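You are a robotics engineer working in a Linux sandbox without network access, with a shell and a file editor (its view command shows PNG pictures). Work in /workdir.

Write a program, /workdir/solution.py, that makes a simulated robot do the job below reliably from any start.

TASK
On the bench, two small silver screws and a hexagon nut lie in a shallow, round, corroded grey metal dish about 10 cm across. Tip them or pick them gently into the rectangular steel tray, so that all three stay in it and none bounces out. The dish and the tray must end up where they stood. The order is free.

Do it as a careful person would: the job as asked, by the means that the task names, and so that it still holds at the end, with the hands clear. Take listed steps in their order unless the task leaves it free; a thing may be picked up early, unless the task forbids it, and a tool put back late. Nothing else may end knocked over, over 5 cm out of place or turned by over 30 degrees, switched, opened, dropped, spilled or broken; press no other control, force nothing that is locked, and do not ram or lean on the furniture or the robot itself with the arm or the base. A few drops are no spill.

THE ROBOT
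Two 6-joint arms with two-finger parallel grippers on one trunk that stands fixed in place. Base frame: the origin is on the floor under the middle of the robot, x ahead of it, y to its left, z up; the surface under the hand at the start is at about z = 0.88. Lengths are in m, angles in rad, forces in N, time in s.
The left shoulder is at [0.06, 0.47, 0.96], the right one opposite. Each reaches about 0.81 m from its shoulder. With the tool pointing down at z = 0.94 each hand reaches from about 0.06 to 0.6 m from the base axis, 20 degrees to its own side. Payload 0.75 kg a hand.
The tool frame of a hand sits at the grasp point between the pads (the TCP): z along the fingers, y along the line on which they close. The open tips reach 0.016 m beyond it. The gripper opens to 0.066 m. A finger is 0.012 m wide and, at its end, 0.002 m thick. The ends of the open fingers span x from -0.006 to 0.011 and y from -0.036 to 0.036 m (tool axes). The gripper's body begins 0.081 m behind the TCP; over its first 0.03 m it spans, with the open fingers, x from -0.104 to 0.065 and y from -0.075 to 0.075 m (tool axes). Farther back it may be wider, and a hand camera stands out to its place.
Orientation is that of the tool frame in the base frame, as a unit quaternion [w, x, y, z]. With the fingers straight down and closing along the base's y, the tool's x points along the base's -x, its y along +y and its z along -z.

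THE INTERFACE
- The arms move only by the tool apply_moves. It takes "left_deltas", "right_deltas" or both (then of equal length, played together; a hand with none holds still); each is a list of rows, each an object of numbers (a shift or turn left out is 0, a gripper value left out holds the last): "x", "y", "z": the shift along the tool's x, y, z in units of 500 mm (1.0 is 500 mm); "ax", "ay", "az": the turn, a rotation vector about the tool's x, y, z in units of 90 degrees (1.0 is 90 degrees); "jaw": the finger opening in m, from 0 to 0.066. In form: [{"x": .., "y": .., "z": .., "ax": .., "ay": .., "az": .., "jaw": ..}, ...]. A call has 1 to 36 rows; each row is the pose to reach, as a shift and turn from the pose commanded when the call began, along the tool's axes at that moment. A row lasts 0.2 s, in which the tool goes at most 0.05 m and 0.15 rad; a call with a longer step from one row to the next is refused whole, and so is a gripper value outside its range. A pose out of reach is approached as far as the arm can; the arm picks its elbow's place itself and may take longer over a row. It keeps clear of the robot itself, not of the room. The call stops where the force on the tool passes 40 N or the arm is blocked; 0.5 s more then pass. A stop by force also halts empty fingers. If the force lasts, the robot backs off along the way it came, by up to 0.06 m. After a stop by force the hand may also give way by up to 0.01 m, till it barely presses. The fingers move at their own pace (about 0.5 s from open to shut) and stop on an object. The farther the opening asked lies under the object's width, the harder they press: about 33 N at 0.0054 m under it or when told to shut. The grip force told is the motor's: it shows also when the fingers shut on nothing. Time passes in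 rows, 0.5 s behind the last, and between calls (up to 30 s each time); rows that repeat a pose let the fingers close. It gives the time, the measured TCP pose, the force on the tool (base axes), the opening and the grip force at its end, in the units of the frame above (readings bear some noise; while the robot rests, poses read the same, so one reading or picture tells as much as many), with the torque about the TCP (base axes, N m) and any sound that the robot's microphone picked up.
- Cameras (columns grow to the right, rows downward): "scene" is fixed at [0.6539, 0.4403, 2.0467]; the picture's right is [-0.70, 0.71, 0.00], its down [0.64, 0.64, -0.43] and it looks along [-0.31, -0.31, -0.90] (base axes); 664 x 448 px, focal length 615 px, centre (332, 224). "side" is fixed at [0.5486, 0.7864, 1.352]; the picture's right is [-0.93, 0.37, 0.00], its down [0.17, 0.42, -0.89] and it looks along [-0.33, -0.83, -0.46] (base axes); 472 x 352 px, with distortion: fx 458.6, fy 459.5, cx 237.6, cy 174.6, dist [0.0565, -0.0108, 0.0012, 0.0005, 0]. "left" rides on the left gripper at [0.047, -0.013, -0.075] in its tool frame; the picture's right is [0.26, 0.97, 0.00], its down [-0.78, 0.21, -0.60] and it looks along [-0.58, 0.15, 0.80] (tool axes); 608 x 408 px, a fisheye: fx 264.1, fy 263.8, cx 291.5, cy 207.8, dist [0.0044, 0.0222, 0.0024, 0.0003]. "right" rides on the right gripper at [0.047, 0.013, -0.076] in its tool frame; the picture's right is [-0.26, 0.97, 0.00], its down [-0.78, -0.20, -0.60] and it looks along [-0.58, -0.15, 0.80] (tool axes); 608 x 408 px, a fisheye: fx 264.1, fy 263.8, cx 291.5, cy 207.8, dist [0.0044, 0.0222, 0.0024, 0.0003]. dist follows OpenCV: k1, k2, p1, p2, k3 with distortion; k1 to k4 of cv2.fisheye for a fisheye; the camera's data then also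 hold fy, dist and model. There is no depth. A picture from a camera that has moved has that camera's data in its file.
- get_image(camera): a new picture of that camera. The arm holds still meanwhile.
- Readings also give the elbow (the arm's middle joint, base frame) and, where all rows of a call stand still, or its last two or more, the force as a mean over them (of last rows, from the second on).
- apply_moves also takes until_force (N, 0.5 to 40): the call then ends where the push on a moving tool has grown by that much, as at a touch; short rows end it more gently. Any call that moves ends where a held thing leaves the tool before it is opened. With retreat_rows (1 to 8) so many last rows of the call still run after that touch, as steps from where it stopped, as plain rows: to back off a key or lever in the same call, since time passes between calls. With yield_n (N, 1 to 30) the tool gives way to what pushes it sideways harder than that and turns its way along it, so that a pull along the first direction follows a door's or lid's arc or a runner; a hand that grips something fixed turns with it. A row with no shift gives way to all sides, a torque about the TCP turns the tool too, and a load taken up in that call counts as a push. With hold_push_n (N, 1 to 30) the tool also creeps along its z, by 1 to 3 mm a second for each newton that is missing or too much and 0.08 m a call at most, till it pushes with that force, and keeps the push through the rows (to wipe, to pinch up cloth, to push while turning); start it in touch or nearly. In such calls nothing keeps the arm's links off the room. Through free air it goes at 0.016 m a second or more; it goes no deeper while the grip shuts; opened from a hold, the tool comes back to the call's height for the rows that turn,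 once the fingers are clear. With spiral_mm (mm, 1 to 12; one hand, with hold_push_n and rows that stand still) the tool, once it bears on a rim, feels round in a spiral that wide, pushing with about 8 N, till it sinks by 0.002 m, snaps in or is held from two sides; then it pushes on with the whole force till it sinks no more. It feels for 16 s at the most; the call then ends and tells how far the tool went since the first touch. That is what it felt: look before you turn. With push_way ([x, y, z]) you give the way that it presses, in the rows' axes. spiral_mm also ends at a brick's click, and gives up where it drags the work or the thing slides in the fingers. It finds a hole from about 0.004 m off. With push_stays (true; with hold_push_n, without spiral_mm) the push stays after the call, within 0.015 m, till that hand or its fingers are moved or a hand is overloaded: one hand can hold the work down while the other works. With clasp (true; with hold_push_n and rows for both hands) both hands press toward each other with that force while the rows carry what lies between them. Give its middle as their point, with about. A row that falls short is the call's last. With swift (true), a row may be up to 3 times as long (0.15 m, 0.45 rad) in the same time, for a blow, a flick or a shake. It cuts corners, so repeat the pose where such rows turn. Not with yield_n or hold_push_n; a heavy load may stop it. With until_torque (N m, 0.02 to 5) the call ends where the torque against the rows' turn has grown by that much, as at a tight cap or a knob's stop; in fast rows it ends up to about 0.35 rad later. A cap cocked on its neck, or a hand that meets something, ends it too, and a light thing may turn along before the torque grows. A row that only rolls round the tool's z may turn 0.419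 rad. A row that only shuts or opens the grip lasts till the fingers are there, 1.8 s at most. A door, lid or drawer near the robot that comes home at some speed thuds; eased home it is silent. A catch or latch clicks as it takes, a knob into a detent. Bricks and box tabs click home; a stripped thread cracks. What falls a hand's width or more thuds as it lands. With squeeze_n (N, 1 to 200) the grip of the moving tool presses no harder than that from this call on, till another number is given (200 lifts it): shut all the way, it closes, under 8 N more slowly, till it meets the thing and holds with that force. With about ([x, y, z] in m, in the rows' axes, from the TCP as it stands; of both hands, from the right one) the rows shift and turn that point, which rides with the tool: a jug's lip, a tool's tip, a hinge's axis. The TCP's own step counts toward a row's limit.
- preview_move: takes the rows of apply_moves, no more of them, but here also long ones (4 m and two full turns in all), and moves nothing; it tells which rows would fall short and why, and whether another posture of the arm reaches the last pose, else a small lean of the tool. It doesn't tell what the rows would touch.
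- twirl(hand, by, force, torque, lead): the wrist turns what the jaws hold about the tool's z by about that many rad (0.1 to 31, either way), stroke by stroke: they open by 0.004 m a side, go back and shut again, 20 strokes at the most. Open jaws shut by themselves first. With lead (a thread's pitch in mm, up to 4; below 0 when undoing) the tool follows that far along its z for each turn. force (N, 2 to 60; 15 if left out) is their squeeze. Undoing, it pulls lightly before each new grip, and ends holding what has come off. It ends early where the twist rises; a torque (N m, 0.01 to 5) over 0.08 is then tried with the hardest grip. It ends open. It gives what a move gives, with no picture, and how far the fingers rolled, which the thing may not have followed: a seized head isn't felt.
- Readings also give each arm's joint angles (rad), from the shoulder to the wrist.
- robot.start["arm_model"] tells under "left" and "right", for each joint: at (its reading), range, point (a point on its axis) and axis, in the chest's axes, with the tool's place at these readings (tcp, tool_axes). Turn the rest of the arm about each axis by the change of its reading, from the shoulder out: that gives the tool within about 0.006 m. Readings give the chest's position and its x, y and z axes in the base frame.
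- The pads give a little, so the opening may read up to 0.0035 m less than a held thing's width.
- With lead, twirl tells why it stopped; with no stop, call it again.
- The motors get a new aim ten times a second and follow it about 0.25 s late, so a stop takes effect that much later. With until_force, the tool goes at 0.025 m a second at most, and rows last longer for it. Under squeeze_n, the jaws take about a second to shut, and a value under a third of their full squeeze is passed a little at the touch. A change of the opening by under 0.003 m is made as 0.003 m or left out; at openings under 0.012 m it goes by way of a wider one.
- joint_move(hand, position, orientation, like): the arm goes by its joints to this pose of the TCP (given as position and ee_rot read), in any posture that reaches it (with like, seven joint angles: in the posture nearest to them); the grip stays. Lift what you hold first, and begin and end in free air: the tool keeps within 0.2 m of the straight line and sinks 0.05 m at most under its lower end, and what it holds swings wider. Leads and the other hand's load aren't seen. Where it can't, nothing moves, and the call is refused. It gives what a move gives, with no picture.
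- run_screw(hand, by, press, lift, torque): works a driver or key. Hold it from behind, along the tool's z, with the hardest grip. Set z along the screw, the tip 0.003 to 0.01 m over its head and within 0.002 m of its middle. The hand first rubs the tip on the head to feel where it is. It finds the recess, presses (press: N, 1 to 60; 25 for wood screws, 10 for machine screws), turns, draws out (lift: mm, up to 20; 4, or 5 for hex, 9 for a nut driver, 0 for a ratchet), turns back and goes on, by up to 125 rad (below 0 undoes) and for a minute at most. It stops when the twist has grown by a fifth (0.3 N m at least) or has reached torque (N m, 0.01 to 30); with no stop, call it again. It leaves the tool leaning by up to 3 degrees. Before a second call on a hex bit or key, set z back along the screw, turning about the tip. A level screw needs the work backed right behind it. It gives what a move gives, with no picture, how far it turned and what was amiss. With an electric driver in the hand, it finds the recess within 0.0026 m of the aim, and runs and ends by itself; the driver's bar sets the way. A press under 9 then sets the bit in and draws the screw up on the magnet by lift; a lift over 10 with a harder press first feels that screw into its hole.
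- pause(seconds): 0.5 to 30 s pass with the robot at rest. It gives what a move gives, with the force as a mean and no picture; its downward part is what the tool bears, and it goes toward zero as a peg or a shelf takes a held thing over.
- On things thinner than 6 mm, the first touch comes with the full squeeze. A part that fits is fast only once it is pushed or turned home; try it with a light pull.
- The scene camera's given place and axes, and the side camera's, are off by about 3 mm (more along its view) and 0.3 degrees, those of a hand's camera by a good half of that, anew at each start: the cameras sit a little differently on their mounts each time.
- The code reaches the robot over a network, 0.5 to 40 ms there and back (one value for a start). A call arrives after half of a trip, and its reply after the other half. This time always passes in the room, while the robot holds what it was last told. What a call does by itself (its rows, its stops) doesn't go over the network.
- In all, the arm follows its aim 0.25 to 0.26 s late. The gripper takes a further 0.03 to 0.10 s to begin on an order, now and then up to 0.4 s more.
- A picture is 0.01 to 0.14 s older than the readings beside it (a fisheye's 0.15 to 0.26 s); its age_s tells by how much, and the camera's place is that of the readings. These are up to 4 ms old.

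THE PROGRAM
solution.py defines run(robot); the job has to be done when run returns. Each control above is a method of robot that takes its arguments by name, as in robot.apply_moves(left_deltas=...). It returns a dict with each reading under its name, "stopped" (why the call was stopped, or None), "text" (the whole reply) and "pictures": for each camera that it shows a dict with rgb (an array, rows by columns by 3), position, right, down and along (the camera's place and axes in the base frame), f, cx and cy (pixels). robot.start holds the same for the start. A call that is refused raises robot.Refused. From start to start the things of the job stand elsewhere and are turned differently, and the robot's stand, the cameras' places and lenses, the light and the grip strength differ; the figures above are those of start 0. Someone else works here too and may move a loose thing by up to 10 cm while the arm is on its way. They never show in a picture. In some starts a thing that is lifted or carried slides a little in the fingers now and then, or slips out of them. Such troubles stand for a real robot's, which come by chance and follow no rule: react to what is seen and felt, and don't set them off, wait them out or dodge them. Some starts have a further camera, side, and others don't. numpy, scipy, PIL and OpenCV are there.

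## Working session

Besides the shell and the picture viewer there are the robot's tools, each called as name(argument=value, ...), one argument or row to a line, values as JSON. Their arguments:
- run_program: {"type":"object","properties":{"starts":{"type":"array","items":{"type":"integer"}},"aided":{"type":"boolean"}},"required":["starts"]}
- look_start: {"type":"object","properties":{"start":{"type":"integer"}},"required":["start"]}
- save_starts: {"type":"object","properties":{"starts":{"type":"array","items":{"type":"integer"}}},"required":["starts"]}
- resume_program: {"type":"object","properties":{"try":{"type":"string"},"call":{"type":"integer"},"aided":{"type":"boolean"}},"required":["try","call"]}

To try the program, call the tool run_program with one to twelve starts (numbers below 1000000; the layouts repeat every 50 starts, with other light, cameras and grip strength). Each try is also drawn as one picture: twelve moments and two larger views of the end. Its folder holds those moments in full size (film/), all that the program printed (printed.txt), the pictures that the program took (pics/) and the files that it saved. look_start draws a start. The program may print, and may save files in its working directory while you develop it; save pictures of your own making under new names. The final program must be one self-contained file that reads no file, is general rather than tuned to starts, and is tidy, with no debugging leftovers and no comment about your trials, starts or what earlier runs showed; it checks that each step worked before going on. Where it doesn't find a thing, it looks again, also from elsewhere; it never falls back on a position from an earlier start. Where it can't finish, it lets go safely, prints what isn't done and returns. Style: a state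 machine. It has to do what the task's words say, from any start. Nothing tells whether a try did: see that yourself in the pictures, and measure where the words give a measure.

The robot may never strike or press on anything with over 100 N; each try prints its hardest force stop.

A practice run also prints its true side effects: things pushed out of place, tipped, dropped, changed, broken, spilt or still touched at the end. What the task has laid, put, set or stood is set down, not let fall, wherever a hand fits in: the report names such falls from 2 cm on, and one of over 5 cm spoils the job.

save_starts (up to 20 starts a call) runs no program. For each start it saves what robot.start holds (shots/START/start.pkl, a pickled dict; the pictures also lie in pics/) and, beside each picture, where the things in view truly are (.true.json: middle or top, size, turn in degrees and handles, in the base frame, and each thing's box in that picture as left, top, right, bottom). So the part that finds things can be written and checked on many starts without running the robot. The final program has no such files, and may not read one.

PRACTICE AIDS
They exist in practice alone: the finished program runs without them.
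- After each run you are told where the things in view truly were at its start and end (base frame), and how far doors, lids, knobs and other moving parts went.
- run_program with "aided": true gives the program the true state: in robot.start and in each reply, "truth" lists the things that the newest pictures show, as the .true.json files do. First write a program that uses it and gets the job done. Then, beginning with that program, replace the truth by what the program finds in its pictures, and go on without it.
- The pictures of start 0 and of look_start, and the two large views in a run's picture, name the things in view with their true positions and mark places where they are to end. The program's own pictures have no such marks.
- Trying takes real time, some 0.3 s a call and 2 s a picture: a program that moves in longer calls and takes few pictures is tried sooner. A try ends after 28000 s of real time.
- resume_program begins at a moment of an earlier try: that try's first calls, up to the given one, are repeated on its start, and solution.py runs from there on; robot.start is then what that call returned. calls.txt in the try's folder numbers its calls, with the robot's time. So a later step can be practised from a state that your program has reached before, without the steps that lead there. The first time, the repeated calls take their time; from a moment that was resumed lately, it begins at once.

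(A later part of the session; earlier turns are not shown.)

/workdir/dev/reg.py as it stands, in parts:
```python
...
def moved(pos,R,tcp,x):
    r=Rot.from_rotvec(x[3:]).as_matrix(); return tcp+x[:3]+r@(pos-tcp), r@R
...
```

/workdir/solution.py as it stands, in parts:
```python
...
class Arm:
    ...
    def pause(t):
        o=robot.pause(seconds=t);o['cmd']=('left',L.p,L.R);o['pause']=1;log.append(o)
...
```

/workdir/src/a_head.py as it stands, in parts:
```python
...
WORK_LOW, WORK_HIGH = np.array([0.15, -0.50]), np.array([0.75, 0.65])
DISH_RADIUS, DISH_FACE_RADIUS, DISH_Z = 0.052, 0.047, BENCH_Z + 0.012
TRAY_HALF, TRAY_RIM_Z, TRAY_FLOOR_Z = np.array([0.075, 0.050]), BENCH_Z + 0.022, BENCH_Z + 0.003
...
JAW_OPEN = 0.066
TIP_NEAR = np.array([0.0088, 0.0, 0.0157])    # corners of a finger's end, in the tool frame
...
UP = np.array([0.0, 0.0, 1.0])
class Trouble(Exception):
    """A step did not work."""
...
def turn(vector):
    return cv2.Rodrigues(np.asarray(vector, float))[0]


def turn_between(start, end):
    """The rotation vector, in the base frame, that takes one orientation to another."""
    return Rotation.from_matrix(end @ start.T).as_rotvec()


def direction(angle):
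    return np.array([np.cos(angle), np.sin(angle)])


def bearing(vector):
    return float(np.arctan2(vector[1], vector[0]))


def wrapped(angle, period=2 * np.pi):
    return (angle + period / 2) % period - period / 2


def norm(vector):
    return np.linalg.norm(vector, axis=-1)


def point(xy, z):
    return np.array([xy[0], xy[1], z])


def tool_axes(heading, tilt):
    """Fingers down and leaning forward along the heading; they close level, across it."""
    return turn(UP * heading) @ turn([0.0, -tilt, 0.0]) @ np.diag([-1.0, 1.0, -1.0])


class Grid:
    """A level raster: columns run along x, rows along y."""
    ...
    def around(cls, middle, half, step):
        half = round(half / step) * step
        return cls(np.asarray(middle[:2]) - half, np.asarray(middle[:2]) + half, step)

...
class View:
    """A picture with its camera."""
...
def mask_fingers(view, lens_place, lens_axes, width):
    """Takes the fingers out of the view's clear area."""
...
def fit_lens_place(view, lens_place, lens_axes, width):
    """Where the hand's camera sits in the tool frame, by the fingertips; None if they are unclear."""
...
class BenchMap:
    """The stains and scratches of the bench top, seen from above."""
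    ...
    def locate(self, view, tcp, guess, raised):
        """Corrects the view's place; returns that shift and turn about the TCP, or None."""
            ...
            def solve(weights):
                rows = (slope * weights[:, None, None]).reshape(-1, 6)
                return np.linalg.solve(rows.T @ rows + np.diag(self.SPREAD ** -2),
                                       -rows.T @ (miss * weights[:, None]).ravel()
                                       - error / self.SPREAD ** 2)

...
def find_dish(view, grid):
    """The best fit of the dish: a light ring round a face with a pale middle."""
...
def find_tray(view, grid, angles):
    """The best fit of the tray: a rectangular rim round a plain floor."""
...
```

```bash
cd /workdir; cat > src/c_arm.py <<'E'


# ---------------------------------------------------------------- the arms

class Chain:
    """The kinematics of one arm."""

    def __init__(self, start, side):
        model = start["arm_model"][side]
        chest = np.array(start["chest position"])
        self.used = [i for i, axis in enumerate(model["axis"]) if norm(np.array(axis)) > 0.5]
        self.zero, self.limits, self.points, self.axes = (
            np.array(model[key])[self.used] for key in ("at", "range", "point", "axis"))
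        self.points += chest
        self.axes /= norm(self.axes)[:, None]
        self.tcp = np.array(model["tcp"]) + chest
        self.tool = Rotation.from_matrix(np.array(model["tool_axes"]).T).as_matrix()
        self.shoulder = self.points[1]

    def forward(self, joints):
        """The tool's place and axes, and their Jacobian."""
        rotation, shift, axes, points = np.eye(3), np.zeros(3), [], []
        for axis, pivot, angle in zip(self.axes, self.points, joints - self.zero):
            axes.append(rotation @ axis)
            points.append(rotation @ pivot + shift)
            step = turn(axis * angle)
            shift = shift + rotation @ (pivot - step @ pivot)
            rotation = rotation @ step
        place = rotation @ self.tcp + shift
        jacobian = np.vstack([np.cross(axes, place - np.array(points)).T, np.transpose(axes)])
        return place, rotation @ self.tool, jacobian

    def inverse(self, place, axes, seed):
        """The joint angles near the seed that give this pose, or None."""
        joints = np.array(seed)
        for _ in range(40):
            now, now_axes, jacobian = self.forward(joints)
            miss = np.r_[place - now, turn_between(now_axes, axes)]
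            if np.abs(miss).max() < 2e-5:
                return joints
            step = np.linalg.solve(jacobian.T @ jacobian + 1e-5 * np.eye(6), jacobian.T @ miss)
            joints = np.clip(joints + step * min(1, 0.3 / np.abs(step).max()),
                             self.limits[:, 0] + 0.05, self.limits[:, 1] - 0.05)
        return None

    def posture(self, place, axes):
        """The elbow-up joint angles for a pose, or None where the arm would be strained."""
        swing = wrapped(bearing(place - self.shoulder) - bearing(self.tcp - self.shoulder))
        seed = np.array([self.zero[0] + swing * self.axes[0, 2], 0.3, 1.3, 0.0, 1.1, 0.0])
        joints = self.inverse(place, axes, seed)
        if joints is None or joints[2] < 0.6 or joints[4] < 0.35 or np.abs(joints[[3, 5]]).max() > 2.4:
            return None
        return joints


class Arm:
    """One arm, steered by where its fingers truly are.

    Friction leaves each joint short of its aim, by an amount that depends on the way it last
    moved.  The aims are led by that amount, which is learned from the readings as the arm works.
    """

    def __init__(self, robot, side):
        self.robot, self.side = robot, side
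        self.chain = Chain(robot.start, side)
        self.error = np.zeros(6)    # true pose less read pose: a shift, and a turn about the TCP
        self.lag_bias = np.zeros((2, 6))
        self.lenses = []
        self.take(robot.start)
        self.aim = self.joints.copy()
        self.synced = False

    def take(self, reply):
        """Takes in the readings of a reply."""
        self.read_place = np.array(reply[self.side + "_position"])
        self.read_axes = Rotation.from_quat(np.roll(reply[self.side + "_ee_rot"], -1)).as_matrix()
        self.width = reply[self.side + "_gripper_width"]
        joints = np.array(reply[self.side + "_joint angles"])[self.chain.used]
        place, _, jacobian = self.chain.forward(joints)
        self.joints = joints + np.linalg.pinv(jacobian[:3], 0.05) @ (self.read_place - place)

    @property
    def place(self):
        return self.read_place + self.error[:3]

    @property
    def axes(self):
        return turn(self.error[3:]) @ self.read_axes

    def as_read(self, place, axes):
        return place - self.error[:3], turn(self.error[3:]).T @ axes

    def posture(self, place, axes):
        return self.chain.posture(*self.as_read(place, axes))

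    def heading_to(self, xy):
        return bearing(np.asarray(xy[:2]) - self.chain.shoulder[:2])

    def lag(self, joints):
        """Reading less aim of each joint after a move up (first row) and down (second row)."""
        lever = norm(self.chain.forward(joints)[0][:2] - self.chain.shoulder[:2])
        return np.array([[-0.003, -0.008, -0.011, -0.003, -0.001, -0.003],
                         [0.003, 0.010 + 0.048 * lever, 0.010, 0.003, 0.008, 0.003]])

    def swing(self, place, axes):
        """A long move through free air, which also makes the arm's aim known."""
        joints = self.posture(place, axes)
        if joints is None:
            raise Trouble(f"the {self.side} hand can't reach {np.round(place, 2)}")
        place, axes = self.as_read(place, axes)
        like = np.zeros(7)
        like[self.chain.used] = joints
        self.take(self.robot.joint_move(
            hand=self.side, position=place.tolist(), like=like.tolist(),
            orientation=np.roll(Rotation.from_matrix(axes).as_quat(), 1).tolist()))
        self.aim, self.synced = joints, True

    def play(self, aims, jaw=None, **options):
        """Runs rows of joint aims; False if the robot broke the call off."""
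        origin, origin_axes, _ = self.chain.forward(self.aim)
        rows = []
        for aim in aims:
            place, axes, _ = self.chain.forward(aim)
            shift = origin_axes.T @ (place - origin) / 0.5
            swivel = origin_axes.T @ turn_between(origin_axes, axes) / (np.pi / 2)
            rows.append(dict(zip(("x", "y", "z", "ax", "ay", "az"), np.r_[shift, swivel].tolist())))
            if jaw is not None:
                rows[-1]["jaw"] = float(jaw)
        reply = self.robot.apply_moves(**{self.side + "_deltas": rows}, **options)
        self.take(reply)
        self.aim = aims[-1]
        if reply["stopped"]:
            self.aim, self.synced = self.joints.copy(), False
        return not reply["stopped"]

    def glide(self, *poses, step=0.02, rest=2, jaw=None):
        """Moves in straight lines through the poses; False if the robot broke the move off."""
        aims, ways = [self.aim], np.zeros(6)
        joints, expected = self.joints, self.joints.copy()
        for pose in poses:
            start, start_axes, _ = self.chain.forward(joints)
            end, end_axes = self.as_read(*pose)
            swivel = turn_between(start_axes, end_axes)
            count = int(max(norm(end - start) / step, norm(swivel) / 0.09)) + 1
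            for share in np.arange(1, count + 1) / count:
                joints = self.chain.inverse(start + share * (end - start),
                                            turn(share * swivel) @ start_axes, joints)
                if joints is None:
                    raise Trouble(f"the {self.side} hand can't reach {np.round(pose[0], 2)}")
                moving = np.abs(joints - expected) > 0.001
                ways[moving] = np.sign(joints - expected)[moving]
                expected[moving] = joints[moving]
                up, down = self.lag(joints) + self.lag_bias
                aim = np.where(moving, joints - np.where(ways > 0, up, down), aims[-1])
                aims += self.bridge(aims[-1], aim)
        aims = aims[1:] + aims[-1:] * rest
        for first in range(0, len(aims), 36):
            if not self.play(aims[first:first + 36], jaw):
                return False
        seen = np.clip(self.joints - self.aim - self.lag(self.joints), -0.02, 0.02)
        self.lag_bias = np.where([ways > 0, ways < 0], seen, self.lag_bias)
        return True

    def bridge(self, start, end):
        """Rows from one aim to the next, none of them too long for the robot."""
        (a, a_axes, _), (b, b_axes, _) = self.chain.forward(start), self.chain.forward(end)
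        count = int(max(norm(b - a) / 0.047, norm(turn_between(a_axes, b_axes)) / 0.14)) + 1
        return [start + (end - start) * (i + 1) / count for i in range(count)]

    def settle(self, place, axes, tolerance):
        """Corrects the pose till the fingers are within the tolerance; returns what is left."""
        for _ in range(4):
            if norm(self.place - place) < tolerance or not self.glide((place, axes), rest=1):
                break
        return norm(self.place - place)

    def set_jaw(self, width, rows=3, **options):
        return self.play([self.aim] * rows, width, **options)

    def rest(self, seconds=0.5):
        self.take(self.robot.pause(seconds=seconds))

    def look(self, chart, raised):
        """A picture that is placed on the map; it also tells the hand's true pose.  Or None."""
        self.rest()
        view = View(self.robot.get_image(camera=self.side)["pictures"][self.side])
        given = self.read_axes.T @ (view.position - self.read_place)
        lens_axes = self.read_axes.T @ view.axes
        if len(self.lenses) < 5 and self.width > 0.05:
            fitted = fit_lens_place(view, given, lens_axes, self.width)
            self.lenses += [] if fitted is None else [fitted]
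        lens = np.median(self.lenses, axis=0) if self.lenses else given
        view.position = self.read_place + self.read_axes @ lens
        mask_fingers(view, lens, lens_axes, self.width)
        error = chart.locate(view, self.read_place, self.error, raised)
        if error is None:
            return None
        self.error = error
        return view
E
cat > dev/logwrap.py <<'E'


import pickle as _pk, traceback as _tb, sys as _sys, io as _io
class _Log:
    def __init__(s, robot):
        s._r=robot; s.start=robot.start; s.Refused=robot.Refused; s.log=[dict(robot.start)]; s.last=robot.start
    def __getattr__(s,name):
        f=getattr(s._r,name)
        def call(**kw):
            o=f(**kw); o=dict(o); o['call']=(name,kw); s.log.append(o); s.last=o
            if o.get('stopped'): print('STOP',len(s.log)-1,name,o['stopped'])
            return o
        return call
_LOG=None
def note(**kw): _LOG.log[-1].setdefault('notes',[]).append(kw)
def _patch():
    g=Arm.glide
    def glide(self,*poses,**kw):
        a0,j0=self.aim.copy(),self.joints.copy()
        ok=g(self,*poses,**kw); note(kind='glide',side=self.side,goal=poses[-1],place=self.place,axes=self.axes,aim=self.aim.copy(),joints=self.joints.copy(),aim0=a0,joints0=j0,ok=ok,bias=self.lag_bias.copy()); return ok
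    Arm.glide=glide
    l=Arm.look
    def look(self,chart,raised):
        v=l(self,chart,raised)
        note(kind='look',side=self.side,ok=v is not None,pose=None if v is None else (v.position,v.axes),error=self.error.copy(),place=self.place,axes=self.axes,width=self.width,lens=np.median(self.lenses,0) if self.lenses else None,raised=[(type(t).__name__,t.xy.copy(),getattr(t,'angle',0)) for t in raised],clear=None if v is None else np.packbits(v.clear>0))
        if v is None: print('LOOK FAILED',len(_LOG.log)-1)
        return v
    Arm.look=look
_run=run
def run(robot):
    global _LOG
    _LOG=_Log(robot); _patch()
    out=_sys.stdout; buf=_io.StringIO(); _sys.stdout=buf
    try: _run(_LOG)
    except Exception: print(_tb.format_exc()); out.write('CRASH '+_tb.format_exc()[-300:])
    finally:
        _sys.stdout=out; open('out.txt','w').write(buf.getvalue())
        for o in _LOG.log:
            for p in o.get('pictures',{}).values(): pass
        _pk.dump(_LOG.log,open('log.pkl','wb'))
E
cat > dev/exp1.py <<'E'

def truth_of(robot,name):
    for o in reversed(robot.log):
        t=[t for t in o.get('truth',[]) if t['name']==name]
        if t: return t
def grasp_pose(xy,z,heading,tilt):
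    axes=tool_axes(heading,tilt)
    ahead=0.00125*(1/np.tan(tilt)-np.tan(tilt+0.35))
    return point(xy-ahead*direction(heading),z)-axes@TIP_NEAR,axes
def run(robot):
    L,R=Arm(robot,'left'),Arm(robot,'right')
    for a,s in ((R,-1),(L,1)):
        a.swing(point(a.chain.shoulder[:2]+0.27*direction(s*0.7),1.15),tool_axes(s*0.7,0.1))
    sv=View(robot.get_image(camera='scene')['pictures']['scene'])
    G=Grid(WORK_LOW,WORK_HIGH,.0015)
    D=find_dish(sv,G);T=find_tray(sv,G,np.radians(np.arange(0,180,2.5)));print(D,T)
    chart=BenchMap(sv,[D,T]);raised=[D,T]
    off=D.xy-np.array(truth_of(robot,'corroded end plate')[0]['centre'][:2])
    def lookpose(a,xy,z,dist,el,dh=0):
        for tilt in np.radians(np.arange(5,50,2.5)):
            h=a.heading_to(xy)+dh;ax=tool_axes(h,tilt);ang=tilt+el
            cam=point(xy-dist*np.sin(ang)*direction(h),z+dist*np.cos(ang))
            p=cam-ax@[.047,-.0125,-.076]
            if a.posture(p,ax) is not None: return p,ax
    p,ax=lookpose(L,D.xy,DISH_Z,.2,.25);L.swing(p,ax);v=L.look(chart,raised)
    todo=[('large nut',(0.025,-0.01),None),('s',(0.007,0.027),np.radians(25)),('s',(-0.012,-0.027),np.radians(35))]
    for n,(kind,rel,ang) in enumerate(todo):
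        p,ax=lookpose(L,D.xy,DISH_Z,.19,.25);L.glide((p,ax),jaw=JAW_OPEN,step=.03);v=L.look(chart,raised)
        D2=find_dish(v,Grid.around(D.xy,.11,.001));print('dish',D2,L.error.round(4),L.lenses[-1:]);D.xy=D2.xy
        p,ax=lookpose(L,D.xy,DISH_Z,.17,.25,.45);L.glide((p,ax));v=L.look(chart,raised)
        xy=D.xy+rel;rad=L.heading_to(xy)
        h=rad+wrapped(ang+np.pi/2-rad,np.pi) if ang is not None else rad+wrapped(np.radians(NUT_A)-rad,np.pi/3)
        for tilt in np.radians(np.arange(22,52,2)):
            p,ax=grasp_pose(xy,DISH_Z+CLEAR,h,tilt)
            if L.posture(p,ax) is not None and L.posture(p+UP*.03,ax) is not None: break
        print(kind,'tilt',np.degrees(tilt),'off radial',np.degrees(h-rad))
        L.glide((p+UP*.05,ax),(p+UP*.028,ax),jaw=.036);L.look(chart,raised)
        print(' hover',(1000*(L.place-p)).round(1));L.settle(p+UP*.025,ax,.002)
        L.glide((p+UP*.004,ax),step=.008);print(' near',(1000*(L.place-p)).round(1));L.glide((p,ax));print(' at',(1000*(L.place-p)).round(1))
        L.settle(p,ax,.0008);print(' settled',(1000*(L.place-p)).round(1));e=L.error.copy();L.look(chart,raised);print(' looked',(1000*(L.place-p)).round(1));L.error=e
        L.set_jaw(0.0,rows=6,squeeze_n=SQ);print(' width',L.width,robot.last['left_finger_force'],(1000*(L.place-p)).round(1))
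        L.glide((p+UP*.026,ax),step=.01);print(' lifted',L.width,(1000*(L.place-p)).round(1));L.look(chart,raised)
        spot=T.place([(n-1)*.035,0]);h2=L.heading_to(spot)
        for t2 in np.arange(tilt,0,-.03):
            q,bx=grasp_pose(spot,TRAY_FLOOR_Z+CLEAR+.001,h2,t2)
            if L.posture(q,bx) is not None: break
        hi=q+UP*.034
        ok=L.glide((hi,bx));print(' carried',ok,L.width,(1000*(L.place-hi)).round(1),np.degrees(t2));v=L.look(chart,raised)
        if v: print(' tray',find_tray(v,Grid.around(T.xy,.2,.0015),np.radians(np.arange(0,180,2.5))))
        L.glide((q+UP*.004,bx),step=.01);L.settle(q,bx,.0015);print(' down',(1000*(L.place-q)).round(1))
        L.set_jaw(0.034);L.glide((q+UP*.05,bx))
        p,ax=lookpose(L,T.xy,TRAY_FLOOR_Z,.2,.25);L.glide((p,ax),jaw=JAW_OPEN);v=L.look(chart,raised)
        if v: print(' tray',find_tray(v,Grid.around(T.xy,.2,.0015),np.radians(np.arange(0,180,2.5))))
    L.swing(point(L.chain.shoulder[:2]+0.27*direction(0.7),1.15),tool_axes(0.7,0.1))
    robot.get_image(camera='scene')
CLEAR=0.001;SQ=15;NUT_A=-60
E
cat src/a_head.py src/c_arm.py dev/exp1.py dev/logwrap.py > solution.py; python3 -c "import solution"
```

```text
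(no output)
```

run_program(
  starts=[1],
  aided=true,
)

```text
start 1: the program ran to its end; ended at 136 s after 98 calls; force stops 0; side effects: none; picture: runs/006_start1/film.png
truly, at the start (base frame, m): loose screw middle [0.437, -0.003, 0.896], turned -90.0 degrees; steel parts tray middle [0.397, 0.166, 0.891], turned 150.0 degrees; loose screw middle [0.418, -0.057, 0.896], turned 129.0 degrees; large nut middle [0.455, -0.04, 0.896], turned -90.0 degrees; corroded end plate middle [0.43, -0.03, 0.886], turned -90.0 degrees; fitted regulator middle [0.591, 0.25, 1.022], turned -90.0 degrees; regulator screw middle [0.601, 0.226, 1.009], turned -90.0 degrees; regulator screw middle [0.601, 0.273, 1.009], turned -90.0 degrees; shaft nut middle [0.615, 0.03, 1.026], turned -70.0 degrees; ribbed pulley middle [0.615, 0.03, 1.017], turned -70.0 degrees; clean alternator middle [0.62, 0.25, 0.956], turned -90.0 degrees; pulley-up alternator middle [0.615, 0.03, 0.956], turned -70.0 degrees; bright rotor middle [0.613, -0.11, 0.929], turned -90.0 degrees; upper right drawer middle [0.391, -0.198, 0.736], slid to 0.0 (shut 0.0, open 0.32); upper middle drawer middle [0.391, 0.327, 0.736], slid to 0.0 (shut 0.0, open 0.32); rusty rotor middle [0.613, -0.23, 0.929], turned -90.0 degrees
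truly, at the end (base frame, m): loose screw middle [0.4, 0.167, 0.888], turned -70.0 degrees; steel parts tray middle [0.4, 0.171, 0.891], turned 149.0 degrees; loose screw middle [0.379, 0.18, 0.888], turned 82.0 degrees; large nut middle [0.431, 0.148, 0.888], turned -80.0 degrees; black screwdriver middle [0.414, 0.694, 0.892], turned -35.0 degrees; T-handle wrench middle [0.389, 0.837, 0.887], turned -90.0 degrees; sealed white parts bag middle [0.508, 0.663, 0.904]; cross-peen hammer middle [0.31, 0.865, 0.894], turned -102.0 degrees; red case latch middle [0.582, 0.824, 0.909], turned to 0.0 degrees (shut 0.0, open 80.0); flat clear wrapper middle [0.544, 0.862, 0.881], its own corners [[0.511, 0.929, 0.881], [0.494, 0.806, 0.88], [0.578, 0.794, 0.881], [0.595, 0.917, 0.881]], 100% lying open; vice handle middle [0.66, -0.616, 0.942], turned to 2160.0 degrees (shut 0.0, open 6480.0); vice jaw middle [0.66, -0.528, 0.958], slid to 0.03 (shut 0.0, open 0.09)
truly, parts that move: upper right drawer slides from 0 (shut) to 320 (open) mm: 0 at the start, 0 to 0 on the way, 0 at the end; upper middle drawer slides from 0 (shut) to 320 (open) mm: 0 at the start, 0 to 0 on the way, 0 at the end; vice handle turns from 0 (shut) to 6480 (open) degrees: 2160 at the start, 2160 to 2160 on the way, 2160 at the end; vice jaw slides from 0 (shut) to 90 (open) mm: 30 at the start, 30 to 30 on the way, 30 at the end; red case latch turns from 0 (shut) to 80 (open) degrees: 0 at the start, 0 to 0 on the way, 0 at the end; lower middle drawer slides from 0 (shut) to 320 (open) mm: 0 at the start, 0 to 0 on the way, 0 at the end; lower right drawer slides from 0 (shut) to 320 (open) mm: 0 at the start, 0 to 0 on the way, 0 at the end
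```

```bash
cd /workdir; cat $(ls -d runs/* | tail -1)/out.txt
```

```text
Dish(xy=array([ 0.429, -0.032]), score=0.9384028315544128) Tray(xy=array([0.396 , 0.1615]), angle=np.float64(2.6179938779914944), score=0.9805159568786621)
dish Dish(xy=array([ 0.428, -0.031]), score=0.8977696299552917) [-0.0035 -0.0067 -0.0017  0.0159 -0.0412 -0.033 ] [array([ 0.04811728, -0.01223172, -0.07518321])]
large nut tilt 24.000000000000004 off radial -7.556126999428993
 hover [-1.3  1.  25.9]
 near [-0.5  0.3 -0.7]
 at [-0.3  0.2 -0.6]
 settled [-0.3  0.2 -0.6]
 looked [-0.7 -0.2 -0.6]
 width 0.0212 12.3 [ 1.9  0.5 -0.5]
 lifted 0.0212 [ 0.2  0.1 26. ]
 carried True 0.0212 [ 2.1  0.3 -1.8] 24.000000000000004
 tray Tray(xy=array([0.4305, 0.142 ]), angle=np.float64(2.6179938779914944), score=0.37523752450942993)
 down [-1.  -0.1  0.4]
 tray Tray(xy=array([0.399 , 0.1615]), angle=np.float64(2.6179938779914944), score=0.7631595730781555)
dish Dish(xy=array([ 0.426, -0.034]), score=0.9134842157363892) [-0.0034 -0.0067 -0.0017  0.0159 -0.0411 -0.0335] [array([ 0.04812238, -0.0120968 , -0.07536226])]
s tilt 22.0 off radial -13.016909371518935
 hover [-0.4 -1.2 29.2]
 near [-0.2  0.4  4.7]
 at [-0.2  0.2 -0.8]
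 settled [-0.  -0.1 -0.7]
 looked [-0.1 -0.3 -0.6]
 width 0.0217 13.6 [ 0.6 -0.6 -0.6]
 lifted 0.0217 [ 0.6  0.8 20.8]
 carried True 0.0217 [-1.7 -0.4  5.9] 22.0
 tray Tray(xy=array([0.3975, 0.16  ]), angle=np.float64(2.5743606466916362), score=0.41621339321136475)
 down [-0.7  0.5 -0.3]
 tray Tray(xy=array([0.399 , 0.1615]), angle=np.float64(2.6179938779914944), score=0.8002787828445435)
dish Dish(xy=array([ 0.426, -0.034]), score=0.9332581162452698) [-0.0033 -0.0066 -0.0016  0.0158 -0.0413 -0.0333] [array([ 0.04812238, -0.0120968 , -0.07536226])]
s tilt 22.0 off radial 1.3174032379964338
 hover [ 1.2  1.7 33.4]
 near [ 0.1 -0.1  0.6]
 at [ 1.6 -0.  -0.6]
 settled [-0.5 -0.6 -0.8]
 looked [-0.6 -0.6 -0.7]
 width 0.009 19.3 [-1.   1.  -0.4]
 lifted 0.009 [ 0.1 -0.5 27. ]
 carried True 0.009 [-2.8  4.  -4.2] 22.0
 tray Tray(xy=array([0.393 , 0.1645]), angle=np.float64(2.6179938779914944), score=0.440388560295105)
 down [-0.4 -0.7 -0.1]
 tray Tray(xy=array([0.402 , 0.1675]), angle=np.float64(2.6179938779914944), score=0.8091751933097839)
```

```bash
cd /workdir && ls -la . src dev runs && cat src/a_head.py
```

```text
.:
total 68
drwxr-xr-x  8 agent agent  4096 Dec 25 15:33 .
drwxr-xr-x 22 root  root   4096 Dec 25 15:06 ..
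drwxr-xr-x  2 agent agent  4096 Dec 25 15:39 dev
drwxr-xr-x  2 agent agent  4096 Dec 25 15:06 pics
drwxr-xr-x  9 agent agent  4096 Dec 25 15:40 runs
drwxr-xr-x 42 agent agent  4096 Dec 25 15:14 shots
-rw-r--r--  1 agent agent 33153 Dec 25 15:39 solution.py
drwxr-xr-x  2 agent agent  4096 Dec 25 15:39 src
drwxr-xr-x  3 agent agent  4096 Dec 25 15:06 start0

dev:
total 52
drwxr-xr-x 2 agent agent 4096 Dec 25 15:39 .
drwxr-xr-x 8 agent agent 4096 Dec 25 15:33 ..
-rw-r--r-- 1 agent agent 3793 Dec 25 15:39 exp1.py
-rw-r--r-- 1 agent agent 3012 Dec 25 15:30 fing.py
-rw-r--r-- 1 agent agent 3129 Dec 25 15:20 geo.py
-rw-r--r-- 1 agent agent 1080 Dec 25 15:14 layout.py
-rw-r--r-- 1 agent agent 1913 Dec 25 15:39 logwrap.py
-rw-r--r-- 1 agent agent  446 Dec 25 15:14 mont.py
-rw-r--r-- 1 agent agent 1206 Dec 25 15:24 probe_head.py
-rw-r--r-- 1 agent agent  800 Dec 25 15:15 reach.py
-rw-r--r-- 1 agent agent 3871 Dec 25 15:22 reg.py
-rw-r--r-- 1 agent agent 1245 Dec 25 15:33 t_outline.py
-rw-r--r-- 1 agent agent  421 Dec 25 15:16 tile.py

runs:
total 36
drwxr-xr-x 9 agent agent 4096 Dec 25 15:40 .
drwxr-xr-x 8 agent agent 4096 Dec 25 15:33 ..
drwxr-xr-x 4 agent agent 4096 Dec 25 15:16 003_start0
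drwxr-xr-x 4 agent agent 4096 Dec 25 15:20 004_start0
drwxr-xr-x 4 agent agent 4096 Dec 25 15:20 004_start1
drwxr-xr-x 4 agent agent 4096 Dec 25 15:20 004_start6
drwxr-xr-x 4 agent agent 4096 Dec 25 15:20 004_start9
drwxr-xr-x 4 agent agent 4096 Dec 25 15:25 005_start1
drwxr-xr-x 4 agent agent 4096 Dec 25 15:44 006_start1

src:
total 40
drwxr-xr-x 2 agent agent  4096 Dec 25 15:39 .
drwxr-xr-x 8 agent agent  4096 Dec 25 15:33 ..
-rw-r--r-- 1 agent agent 17913 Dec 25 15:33 a_head.py
-rw-r--r-- 1 agent agent  9534 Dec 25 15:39 c_arm.py
"""Moves two screws and a nut from the round dish into the steel tray, one by one.

The arm's readings are too coarse for such small parts, so every picture of a hand camera is
matched with a map of the bench top, drawn from the scene camera.  That tells where the fingers
truly are.  All places below are in the frame of that map; lengths are in m, angles in rad.
"""
from dataclasses import dataclass
from functools import lru_cache

import cv2
import numpy as np
from scipy.ndimage import map_coordinates
from scipy.optimize import least_squares
from scipy.spatial.transform import Rotation

BENCH_Z = 0.88
WORK_LOW, WORK_HIGH = np.array([0.15, -0.50]), np.array([0.75, 0.65])

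DISH_RADIUS, DISH_FACE_RADIUS, DISH_Z = 0.052, 0.047, BENCH_Z + 0.012
TRAY_HALF, TRAY_RIM_Z, TRAY_FLOOR_Z = np.array([0.075, 0.050]), BENCH_Z + 0.022, BENCH_Z + 0.003
SCREW_LENGTH, HEAD_LENGTH, HEAD_RADIUS, SHANK_RADIUS = 0.022, 0.0035, 0.005, 0.0022
NUT_FLATS, NUT_HOLE, NUT_HEIGHT = 0.019, 0.010, 0.008

JAW_OPEN = 0.066
TIP_NEAR = np.array([0.0088, 0.0, 0.0157])    # corners of a finger's end, in the tool frame
TIP_FAR = np.array([-0.0016, 0.0, 0.0157])
UP = np.array([0.0, 0.0, 1.0])


class Trouble(Exception):
    """A step did not work."""


# ---------------------------------------------------------------- geometry

def turn(vector):
    return cv2.Rodrigues(np.asarray(vector, float))[0]


def turn_between(start, end):
    """The rotation vector, in the base frame, that takes one orientation to another."""
    return Rotation.from_matrix(end @ start.T).as_rotvec()


def direction(angle):
    return np.array([np.cos(angle), np.sin(angle)])


def bearing(vector):
    return float(np.arctan2(vector[1], vector[0]))


def wrapped(angle, period=2 * np.pi):
    return (angle + period / 2) % period - period / 2


def norm(vector):
    return np.linalg.norm(vector, axis=-1)


def point(xy, z):
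    return np.array([xy[0], xy[1], z])


def tool_axes(heading, tilt):
    """Fingers down and leaning forward along the heading; they close level, across it."""
    return turn(UP * heading) @ turn([0.0, -tilt, 0.0]) @ np.diag([-1.0, 1.0, -1.0])


class Grid:
    """A level raster: columns run along x, rows along y."""

    def __init__(self, low, high, step):
        self.low, self.step = np.asarray(low, float), step
        self.size = tuple(int(n) + 1 for n in np.round((np.asarray(high) - self.low) / step))

    @classmethod
    def around(cls, middle, half, step):
        half = round(half / step) * step
        return cls(np.asarray(middle[:2]) - half, np.asarray(middle[:2]) + half, step)

    def places(self, fine=1):
        x, y = ((np.arange(n * fine) - (fine - 1) / 2) * self.step / fine for n in self.size)
        return np.stack(np.meshgrid(x, y), -1) + self.low

    def place(self, cell):
        return self.low + np.asarray(cell, float) * self.step

    def cell(self, xy):
        return (np.asarray(xy) - self.low) / self.step


def blur(image, sigma, mask=None):
    if mask is None:
        return cv2.GaussianBlur(image, (0, 0), sigma)
    return blur(image * mask, sigma) / (blur(mask, sigma) + 1e-6)


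def correlate(image, kernel):
    return cv2.filter2D(image, -1, kernel.astype(np.float32), borderType=cv2.BORDER_CONSTANT)


# ---------------------------------------------------------------- cameras

class View:
    """A picture with its camera."""

    def __init__(self, picture):
        self.rgb = np.asarray(picture["rgb"])
        self.grey = cv2.cvtColor(self.rgb, cv2.COLOR_RGB2GRAY).astype(np.float32)
        self.position = np.array(picture["position"], float)
        axes = np.array([picture["right"], picture["down"], picture["along"]], float).T
        self.axes = Rotation.from_matrix(axes).as_matrix()
        self.focal = np.array([picture["f"], picture.get("fy", picture["f"])])
        self.centre = np.array([picture["cx"], picture["cy"]])
        self.dist = np.asarray(picture.get("dist", np.zeros(5)), float)
        self.fisheye = picture.get("model") == "fisheye"
        lit = (blur(self.grey, 2) > 14).astype(np.uint8)
        self.clear = cv2.erode(lit, np.ones((9, 9), np.uint8)).astype(np.float32)

    def pixels(self, points):
        return self.lens((np.asarray(points) - self.position) @ self.axes)

    def lens(self, local):
        k = self.dist
        if self.fisheye:
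            aside = np.hypot(local[..., 0], local[..., 1]) + 1e-12
            angle = np.arctan2(aside, local[..., 2])
            a2 = angle * angle
            bent = angle * (1 + a2 * (k[0] + a2 * (k[1] + a2 * (k[2] + a2 * k[3]))))
            return local[..., :2] * (bent / aside)[..., None] * self.focal + self.centre
        flat = np.clip(local[..., :2] / np.maximum(local[..., 2:], 1e-6), -1.5, 1.5)
        x, y = flat[..., 0], flat[..., 1]
        r2 = x * x + y * y
        gain = 1 + r2 * (k[0] + r2 * (k[1] + r2 * k[4]))
        bent = np.stack([x * gain + 2 * k[2] * x * y + k[3] * (r2 + 2 * x * x),
                         y * gain + 2 * k[3] * x * y + k[2] * (r2 + 2 * y * y)], -1)
        return bent * self.focal + self.centre

    def from_above(self, grid, z, image=None, fine=1):
        """The picture laid flat on the plane at height z, and a mask of where it shows that."""
        places = grid.places(fine)
        rays = np.dstack([places, np.full(places.shape[:2], z)]) - self.position
        where = self.lens(rays @ self.axes).astype(np.float32)
        flat, seen = (cv2.remap(layer, where, None, cv2.INTER_LINEAR)
                      for layer in (self.grey if image is None else image, self.clear))
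        seen *= -rays[..., 2] > 0.28 * norm(rays)
        flat, seen = (cv2.resize(layer, grid.size, interpolation=cv2.INTER_AREA)
                      for layer in (flat, seen))
        return flat, (seen > 0.99).astype(np.float32)

    def slant(self, xy, z):
        """How far a point seems to shift on the plane z for each metre that it lies higher."""
        return (np.asarray(xy) - self.position[:2]) / (self.position[2] - z)


def finger_edges(width, sign):
    """One finger's outline near its end, as pairs of points: the end, the inner and outer edge."""
    aside = np.array([0.0, sign * width / 2, 0.0])
    near, far = TIP_NEAR + aside, TIP_FAR + aside
    outer = near + [0.0, sign * 0.0005, 0.0]
    return ((near, far), (far, far + [-0.0028, 0.0, -0.02]),
            (outer, outer + [0.0031, sign * 0.0114, -0.02]))


def mask_fingers(view, lens_place, lens_axes, width):
    """Takes the fingers out of the view's clear area."""
    height, length = view.grey.shape
    hidden = np.zeros((height, length), np.uint8)
    along = np.linspace(0, 1, 8)[:, None]
    for sign in (-1, 1):
        _, (far, inner), (near, outer) = finger_edges(width, sign)
        inner = view.lens((far + along * 4 * (inner - far) - lens_place) @ lens_axes)
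        outer = view.lens((near + along * 3.5 * (outer - near) + along ** 2 * [0.008, 0, 0]
                           - lens_place) @ lens_axes)
        border = length if sign > 0 else 0
        corners = [[border, outer[-1, 1]], [border, height], [inner[-1, 0], height]]
        outline = np.vstack([outer, corners, inner[::-1]])
        cv2.fillPoly(hidden, [outline.round().astype(np.int32)], 1)
    view.clear *= 1 - cv2.dilate(hidden, np.ones((7, 7), np.uint8))


def fit_lens_place(view, lens_place, lens_axes, width):
    """Where the hand's camera sits in the tool frame, by the fingertips; None if they are unclear."""
    points, tangents = [], []
    for sign in (-1, 1):
        for (start, end), way in zip(finger_edges(width, sign), (-sign, -sign, sign)):
            points += [start + t * (end - start) for t in np.linspace(0.18, 0.82, 8)]
            tangents += [0.01 * way * (end - start)] * 8
    points, tangents = np.array(points), np.array(tangents)
    smooth = blur(np.log(view.grey + 20), 0.8)
    shift = np.zeros(3)

    def project(shift_mm, these=points):
        return view.lens((these - lens_place - shift_mm / 1000) @ lens_axes)

    for reach in (12, 6, 3):
        pixels = project(shift)
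        normals = (project(shift, points + tangents) - pixels)[:, ::-1] * [1, -1]
        normals /= norm(normals)[:, None]
        steps = np.arange(-reach, reach + 0.1, 0.25)
        probes = pixels[:, None] + normals[:, None] * steps[:, None]
        rise = np.gradient(map_coordinates(smooth, [probes[..., 1], probes[..., 0]], order=1), axis=1)
        found = pixels + normals * steps[rise.argmax(1), None]
        fit = least_squares(lambda s: np.r_[((project(s) - found) * normals).sum(1), s / 4],
                            shift, loss="cauchy", f_scale=0.7)
        shift = fit.x
    if np.mean(np.abs(fit.fun[:-3]) < 1.0) < 0.8 or norm(shift) > 8:
        return None
    return lens_place + shift / 1000


# ---------------------------------------------------------------- the bench as a landmark

class BenchMap:
    """The stains and scratches of the bench top, seen from above."""

    GRID = Grid(WORK_LOW - 0.03, WORK_HIGH + 0.03, 0.0015)
    SPREAD = np.array([0.008] * 3 + [0.07] * 3)    # how far readings lie from the truth

    def __init__(self, view, raised):
        self.texture, self.known = self.flatten(view, self.GRID, raised)

    @staticmethod
    def flatten(view, grid, raised):
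        """The bench's texture at even contrast, without what the raised things hide."""
        flat, seen = view.from_above(grid, BENCH_Z, np.log(view.grey + 8), fine=2)
        for thing in raised:
            foot = thing.outline()
            top = foot + view.slant(foot, thing.top) * (thing.top - BENCH_Z)
            hull = cv2.convexHull(grid.cell(np.vstack([foot, top])).round().astype(np.int32))
            cv2.fillConvexPoly(seen, hull, 0)
            cv2.polylines(seen, [hull], True, 0, 5)
        band = blur(flat, 0.9, seen) - blur(flat, 5, seen)
        return band / np.sqrt(blur(band * band, 6, seen) + 1e-4) * seen, seen

    def extend(self, view, raised):
        """Fills blank areas of the map from a view whose place is known."""
        texture, seen = self.flatten(view, self.GRID, raised)
        new = (seen > 0) & (self.known == 0)
        self.texture[new], self.known[new] = texture[new], 1

    def matches(self, view, raised, search, half):
        """Pairs of bench points: where the view puts a patch, and where the map has it."""
        first = np.maximum(self.GRID.cell(view.position[:2] - 0.33).astype(int), 0)
        last = np.minimum(self.GRID.cell(view.position[:2] + 0.33).astype(int),
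                          np.array(self.GRID.size) - 1)
        grid = Grid(self.GRID.place(first), self.GRID.place(last), self.GRID.step)
        texture, seen = self.flatten(view, grid, raised)
        cover = cv2.blur(seen, (2 * half + 1,) * 2)
        chart, wide = self.texture[first[1]:, first[0]:], half + search
        pairs = []
        for row in range(wide, grid.size[1] - wide, half):
            for col in range(wide, grid.size[0] - wide, half):
                if cover[row, col] < 0.8:
                    continue
                fits = cv2.matchTemplate(chart[row - wide:row + wide + 1, col - wide:col + wide + 1],
                                         texture[row - half:row + half + 1, col - half:col + half + 1],
                                         cv2.TM_CCOEFF_NORMED)
                _, best, _, (x, y) = cv2.minMaxLoc(fits)
                if best > 0.5 and 0 < min(x, y) and max(x, y) < 2 * search:
                    peak = [0.5 * (a - c) / (a - 2 * b + c - 1e-9)
                            for a, b, c in (fits[y, x - 1:x + 2], fits[y - 1:y + 2, x])]
                    pairs.append([[col, row], np.array([col + x, row + y]) - search + peak])
        places = grid.place(np.reshape(pairs, (-1, 2, 2)))
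        return np.concatenate([places, np.full((len(places), 2, 1), BENCH_Z)], -1)

    def locate(self, view, tcp, guess, raised):
        """Corrects the view's place; returns that shift and turn about the TCP, or None."""
        read_position, read_axes = view.position, view.axes
        rng = np.random.default_rng(0)
        error = np.array(guess, float)

        def placed(error):
            rotation = turn(error[3:])
            return tcp + error[:3] + rotation @ (read_position - tcp), rotation @ read_axes

        for search, half, slack in ((22, 11, 3.0), (7, 9, 1.3), (3, 8, 1.3)):
            view.position, view.axes = placed(error)
            pairs = self.matches(view, raised, search, half)
            if len(pairs) < 8:
                return None
            rays = (pairs[:, 0] - view.position) @ view.axes
            rays /= norm(rays)[:, None]

            def misses(error):
                position, axes = placed(error)
                return np.cross(rays @ axes.T, pairs[:, 1] - position) / 0.0006

            miss = misses(error)
            slope = np.stack([misses(error + 1e-5 * e) - miss for e in np.eye(6)], -1) / 1e-5

            def solve(weights):
                rows = (slope * weights[:, None, None]).reshape(-1, 6)
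                return np.linalg.solve(rows.T @ rows + np.diag(self.SPREAD ** -2),
                                       -rows.T @ (miss * weights[:, None]).ravel()
                                       - error / self.SPREAD ** 2)

            def agreement(step):
                return 1 / (1 + (norm(miss + slope @ step) / slack) ** 2)

            trials = [solve((rng.permutation(len(pairs)) < 3).astype(float)) for _ in range(150)]
            step = max(trials, key=lambda step: agreement(step).sum())
            for _ in range(8):
                step = solve(agreement(step))
            error = error + step
        agreed = agreement(step) > 0.3
        if agreed.sum() < 25 or agreed.mean() < 0.5 or np.any(np.abs(error) > 4 * self.SPREAD):
            return None
        view.position, view.axes = placed(error)
        return error


# ---------------------------------------------------------------- the dish and the tray

@dataclass
class Dish:
    xy: np.ndarray
    score: float = 0.0
    top = DISH_Z

    def outline(self):
        return self.xy + DISH_RADIUS * direction(np.linspace(0, 2 * np.pi, 24)).T

    def depth(self, xy):
        """How far inside the edge a place lies; below zero outside."""
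        return DISH_RADIUS - norm(xy - self.xy)


@dataclass
class Tray:
    xy: np.ndarray
    angle: float
    score: float = 0.0
    top = TRAY_RIM_Z

    def place(self, local):
        return self.xy + np.asarray(local) @ turn(UP * self.angle)[:2, :2].T

    def outline(self):
        return self.place(TRAY_HALF * [[1, 1], [-1, 1], [-1, -1], [1, -1]])

    def depth(self, xy):
        """How far inside the edge a place lies; below zero outside."""
        return (TRAY_HALF - np.abs((xy - self.xy) @ turn(UP * self.angle)[:2, :2])).min(-1)


def edge_field(flat, seen, sigma, floor):
    """Edge directions as doubled-angle vectors: of length one on a clean edge, else short."""
    smooth = blur(flat, sigma, seen)
    gy, gx = np.gradient(smooth)
    seen = cv2.erode(seen, np.ones((3, 3), np.uint8))
    energy = blur(gx * gx + gy * gy, sigma) + floor ** 2
    return blur(gx * gx - gy * gy, sigma) / energy * seen, blur(2 * gx * gy, sigma) / energy * seen


def splat(cells, weights, half):
    """A kernel that holds the weights at cells counted from its middle."""
    kernel = np.zeros((2 * half + 1,) * 2)
    base = np.floor(cells).astype(int)
    for corner in ((0, 0), (0, 1), (1, 0), (1, 1)):
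        share = (1 - np.abs(cells - base - corner)).prod(1)
        np.add.at(kernel, tuple((base + corner + half).T[::-1]), weights * share)
    return kernel


def edge_score(field, offsets, normals, step):
    """For each cell, how well an outline about it runs along the edges (1 at best)."""
    half = int(np.abs(offsets).max() / step) + 2
    return sum(correlate(layer, splat(offsets / step, wave(2 * normals) / len(normals), half))
               for layer, wave in zip(field, (np.cos, np.sin)))


def best_cell(scores, grid):
    _, score, _, cell = cv2.minMaxLoc(scores)
    return score, grid.place(cell)


def find_dish(view, grid):
    """The best fit of the dish: a light ring round a face with a pale middle."""
    flat, seen = view.from_above(grid, DISH_Z, np.log(view.grey + 8), fine=2)
    field = edge_field(flat, seen, 0.8, 0.008)
    angles = np.linspace(0, 2 * np.pi, 160, endpoint=False)
    half = int(0.06 / grid.step) + 2

    def ring(image, radius):
        return correlate(image, splat(radius * direction(angles).T / grid.step, 1 / len(angles), half))

    def shade(*radii):
        return sum(ring(flat * seen, r) for r in radii) / (sum(ring(seen, r) for r in radii) + 1e-3)

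    edges = sum(edge_score(field, radius * direction(angles).T, angles, grid.step)
                for radius in (DISH_FACE_RADIUS, DISH_RADIUS)) / 2
    face = shade(0.041, 0.044)
    light_ring = np.clip((shade(0.0495) - face) / 0.1, 0, 1)
    pale_middle = np.clip((shade(0.010, 0.016, 0.022) - face) / 0.15, 0, 1)
    score, xy = best_cell(edges * np.sqrt(light_ring * pale_middle), grid)
    return Dish(xy, score)


def find_tray(view, grid, angles):
    """The best fit of the tray: a rectangular rim round a plain floor."""
    flat, seen = view.from_above(grid, TRAY_RIM_Z, np.log(view.grey + 8), fine=2)
    field = edge_field(flat, seen, 0.8, 0.006)
    long, short = TRAY_HALF - 0.001
    sides = [((x, s * short), np.pi / 2) for x in np.arange(-0.066, 0.067, 0.001) for s in (-1, 1)]
    sides += [((s * long, y), 0.0) for y in np.arange(-0.041, 0.042, 0.001) for s in (-1, 1)]
    offsets, normals = (np.array(column) for column in zip(*sides))
    best = None
    for angle in angles:
        rim = Tray(np.zeros(2), angle).place(offsets)
        score, xy = best_cell(edge_score(field, rim, normals + angle, grid.step), grid)
        if best is None or score > best.score:
            best = Tray(xy, angle, score)
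    return best
```

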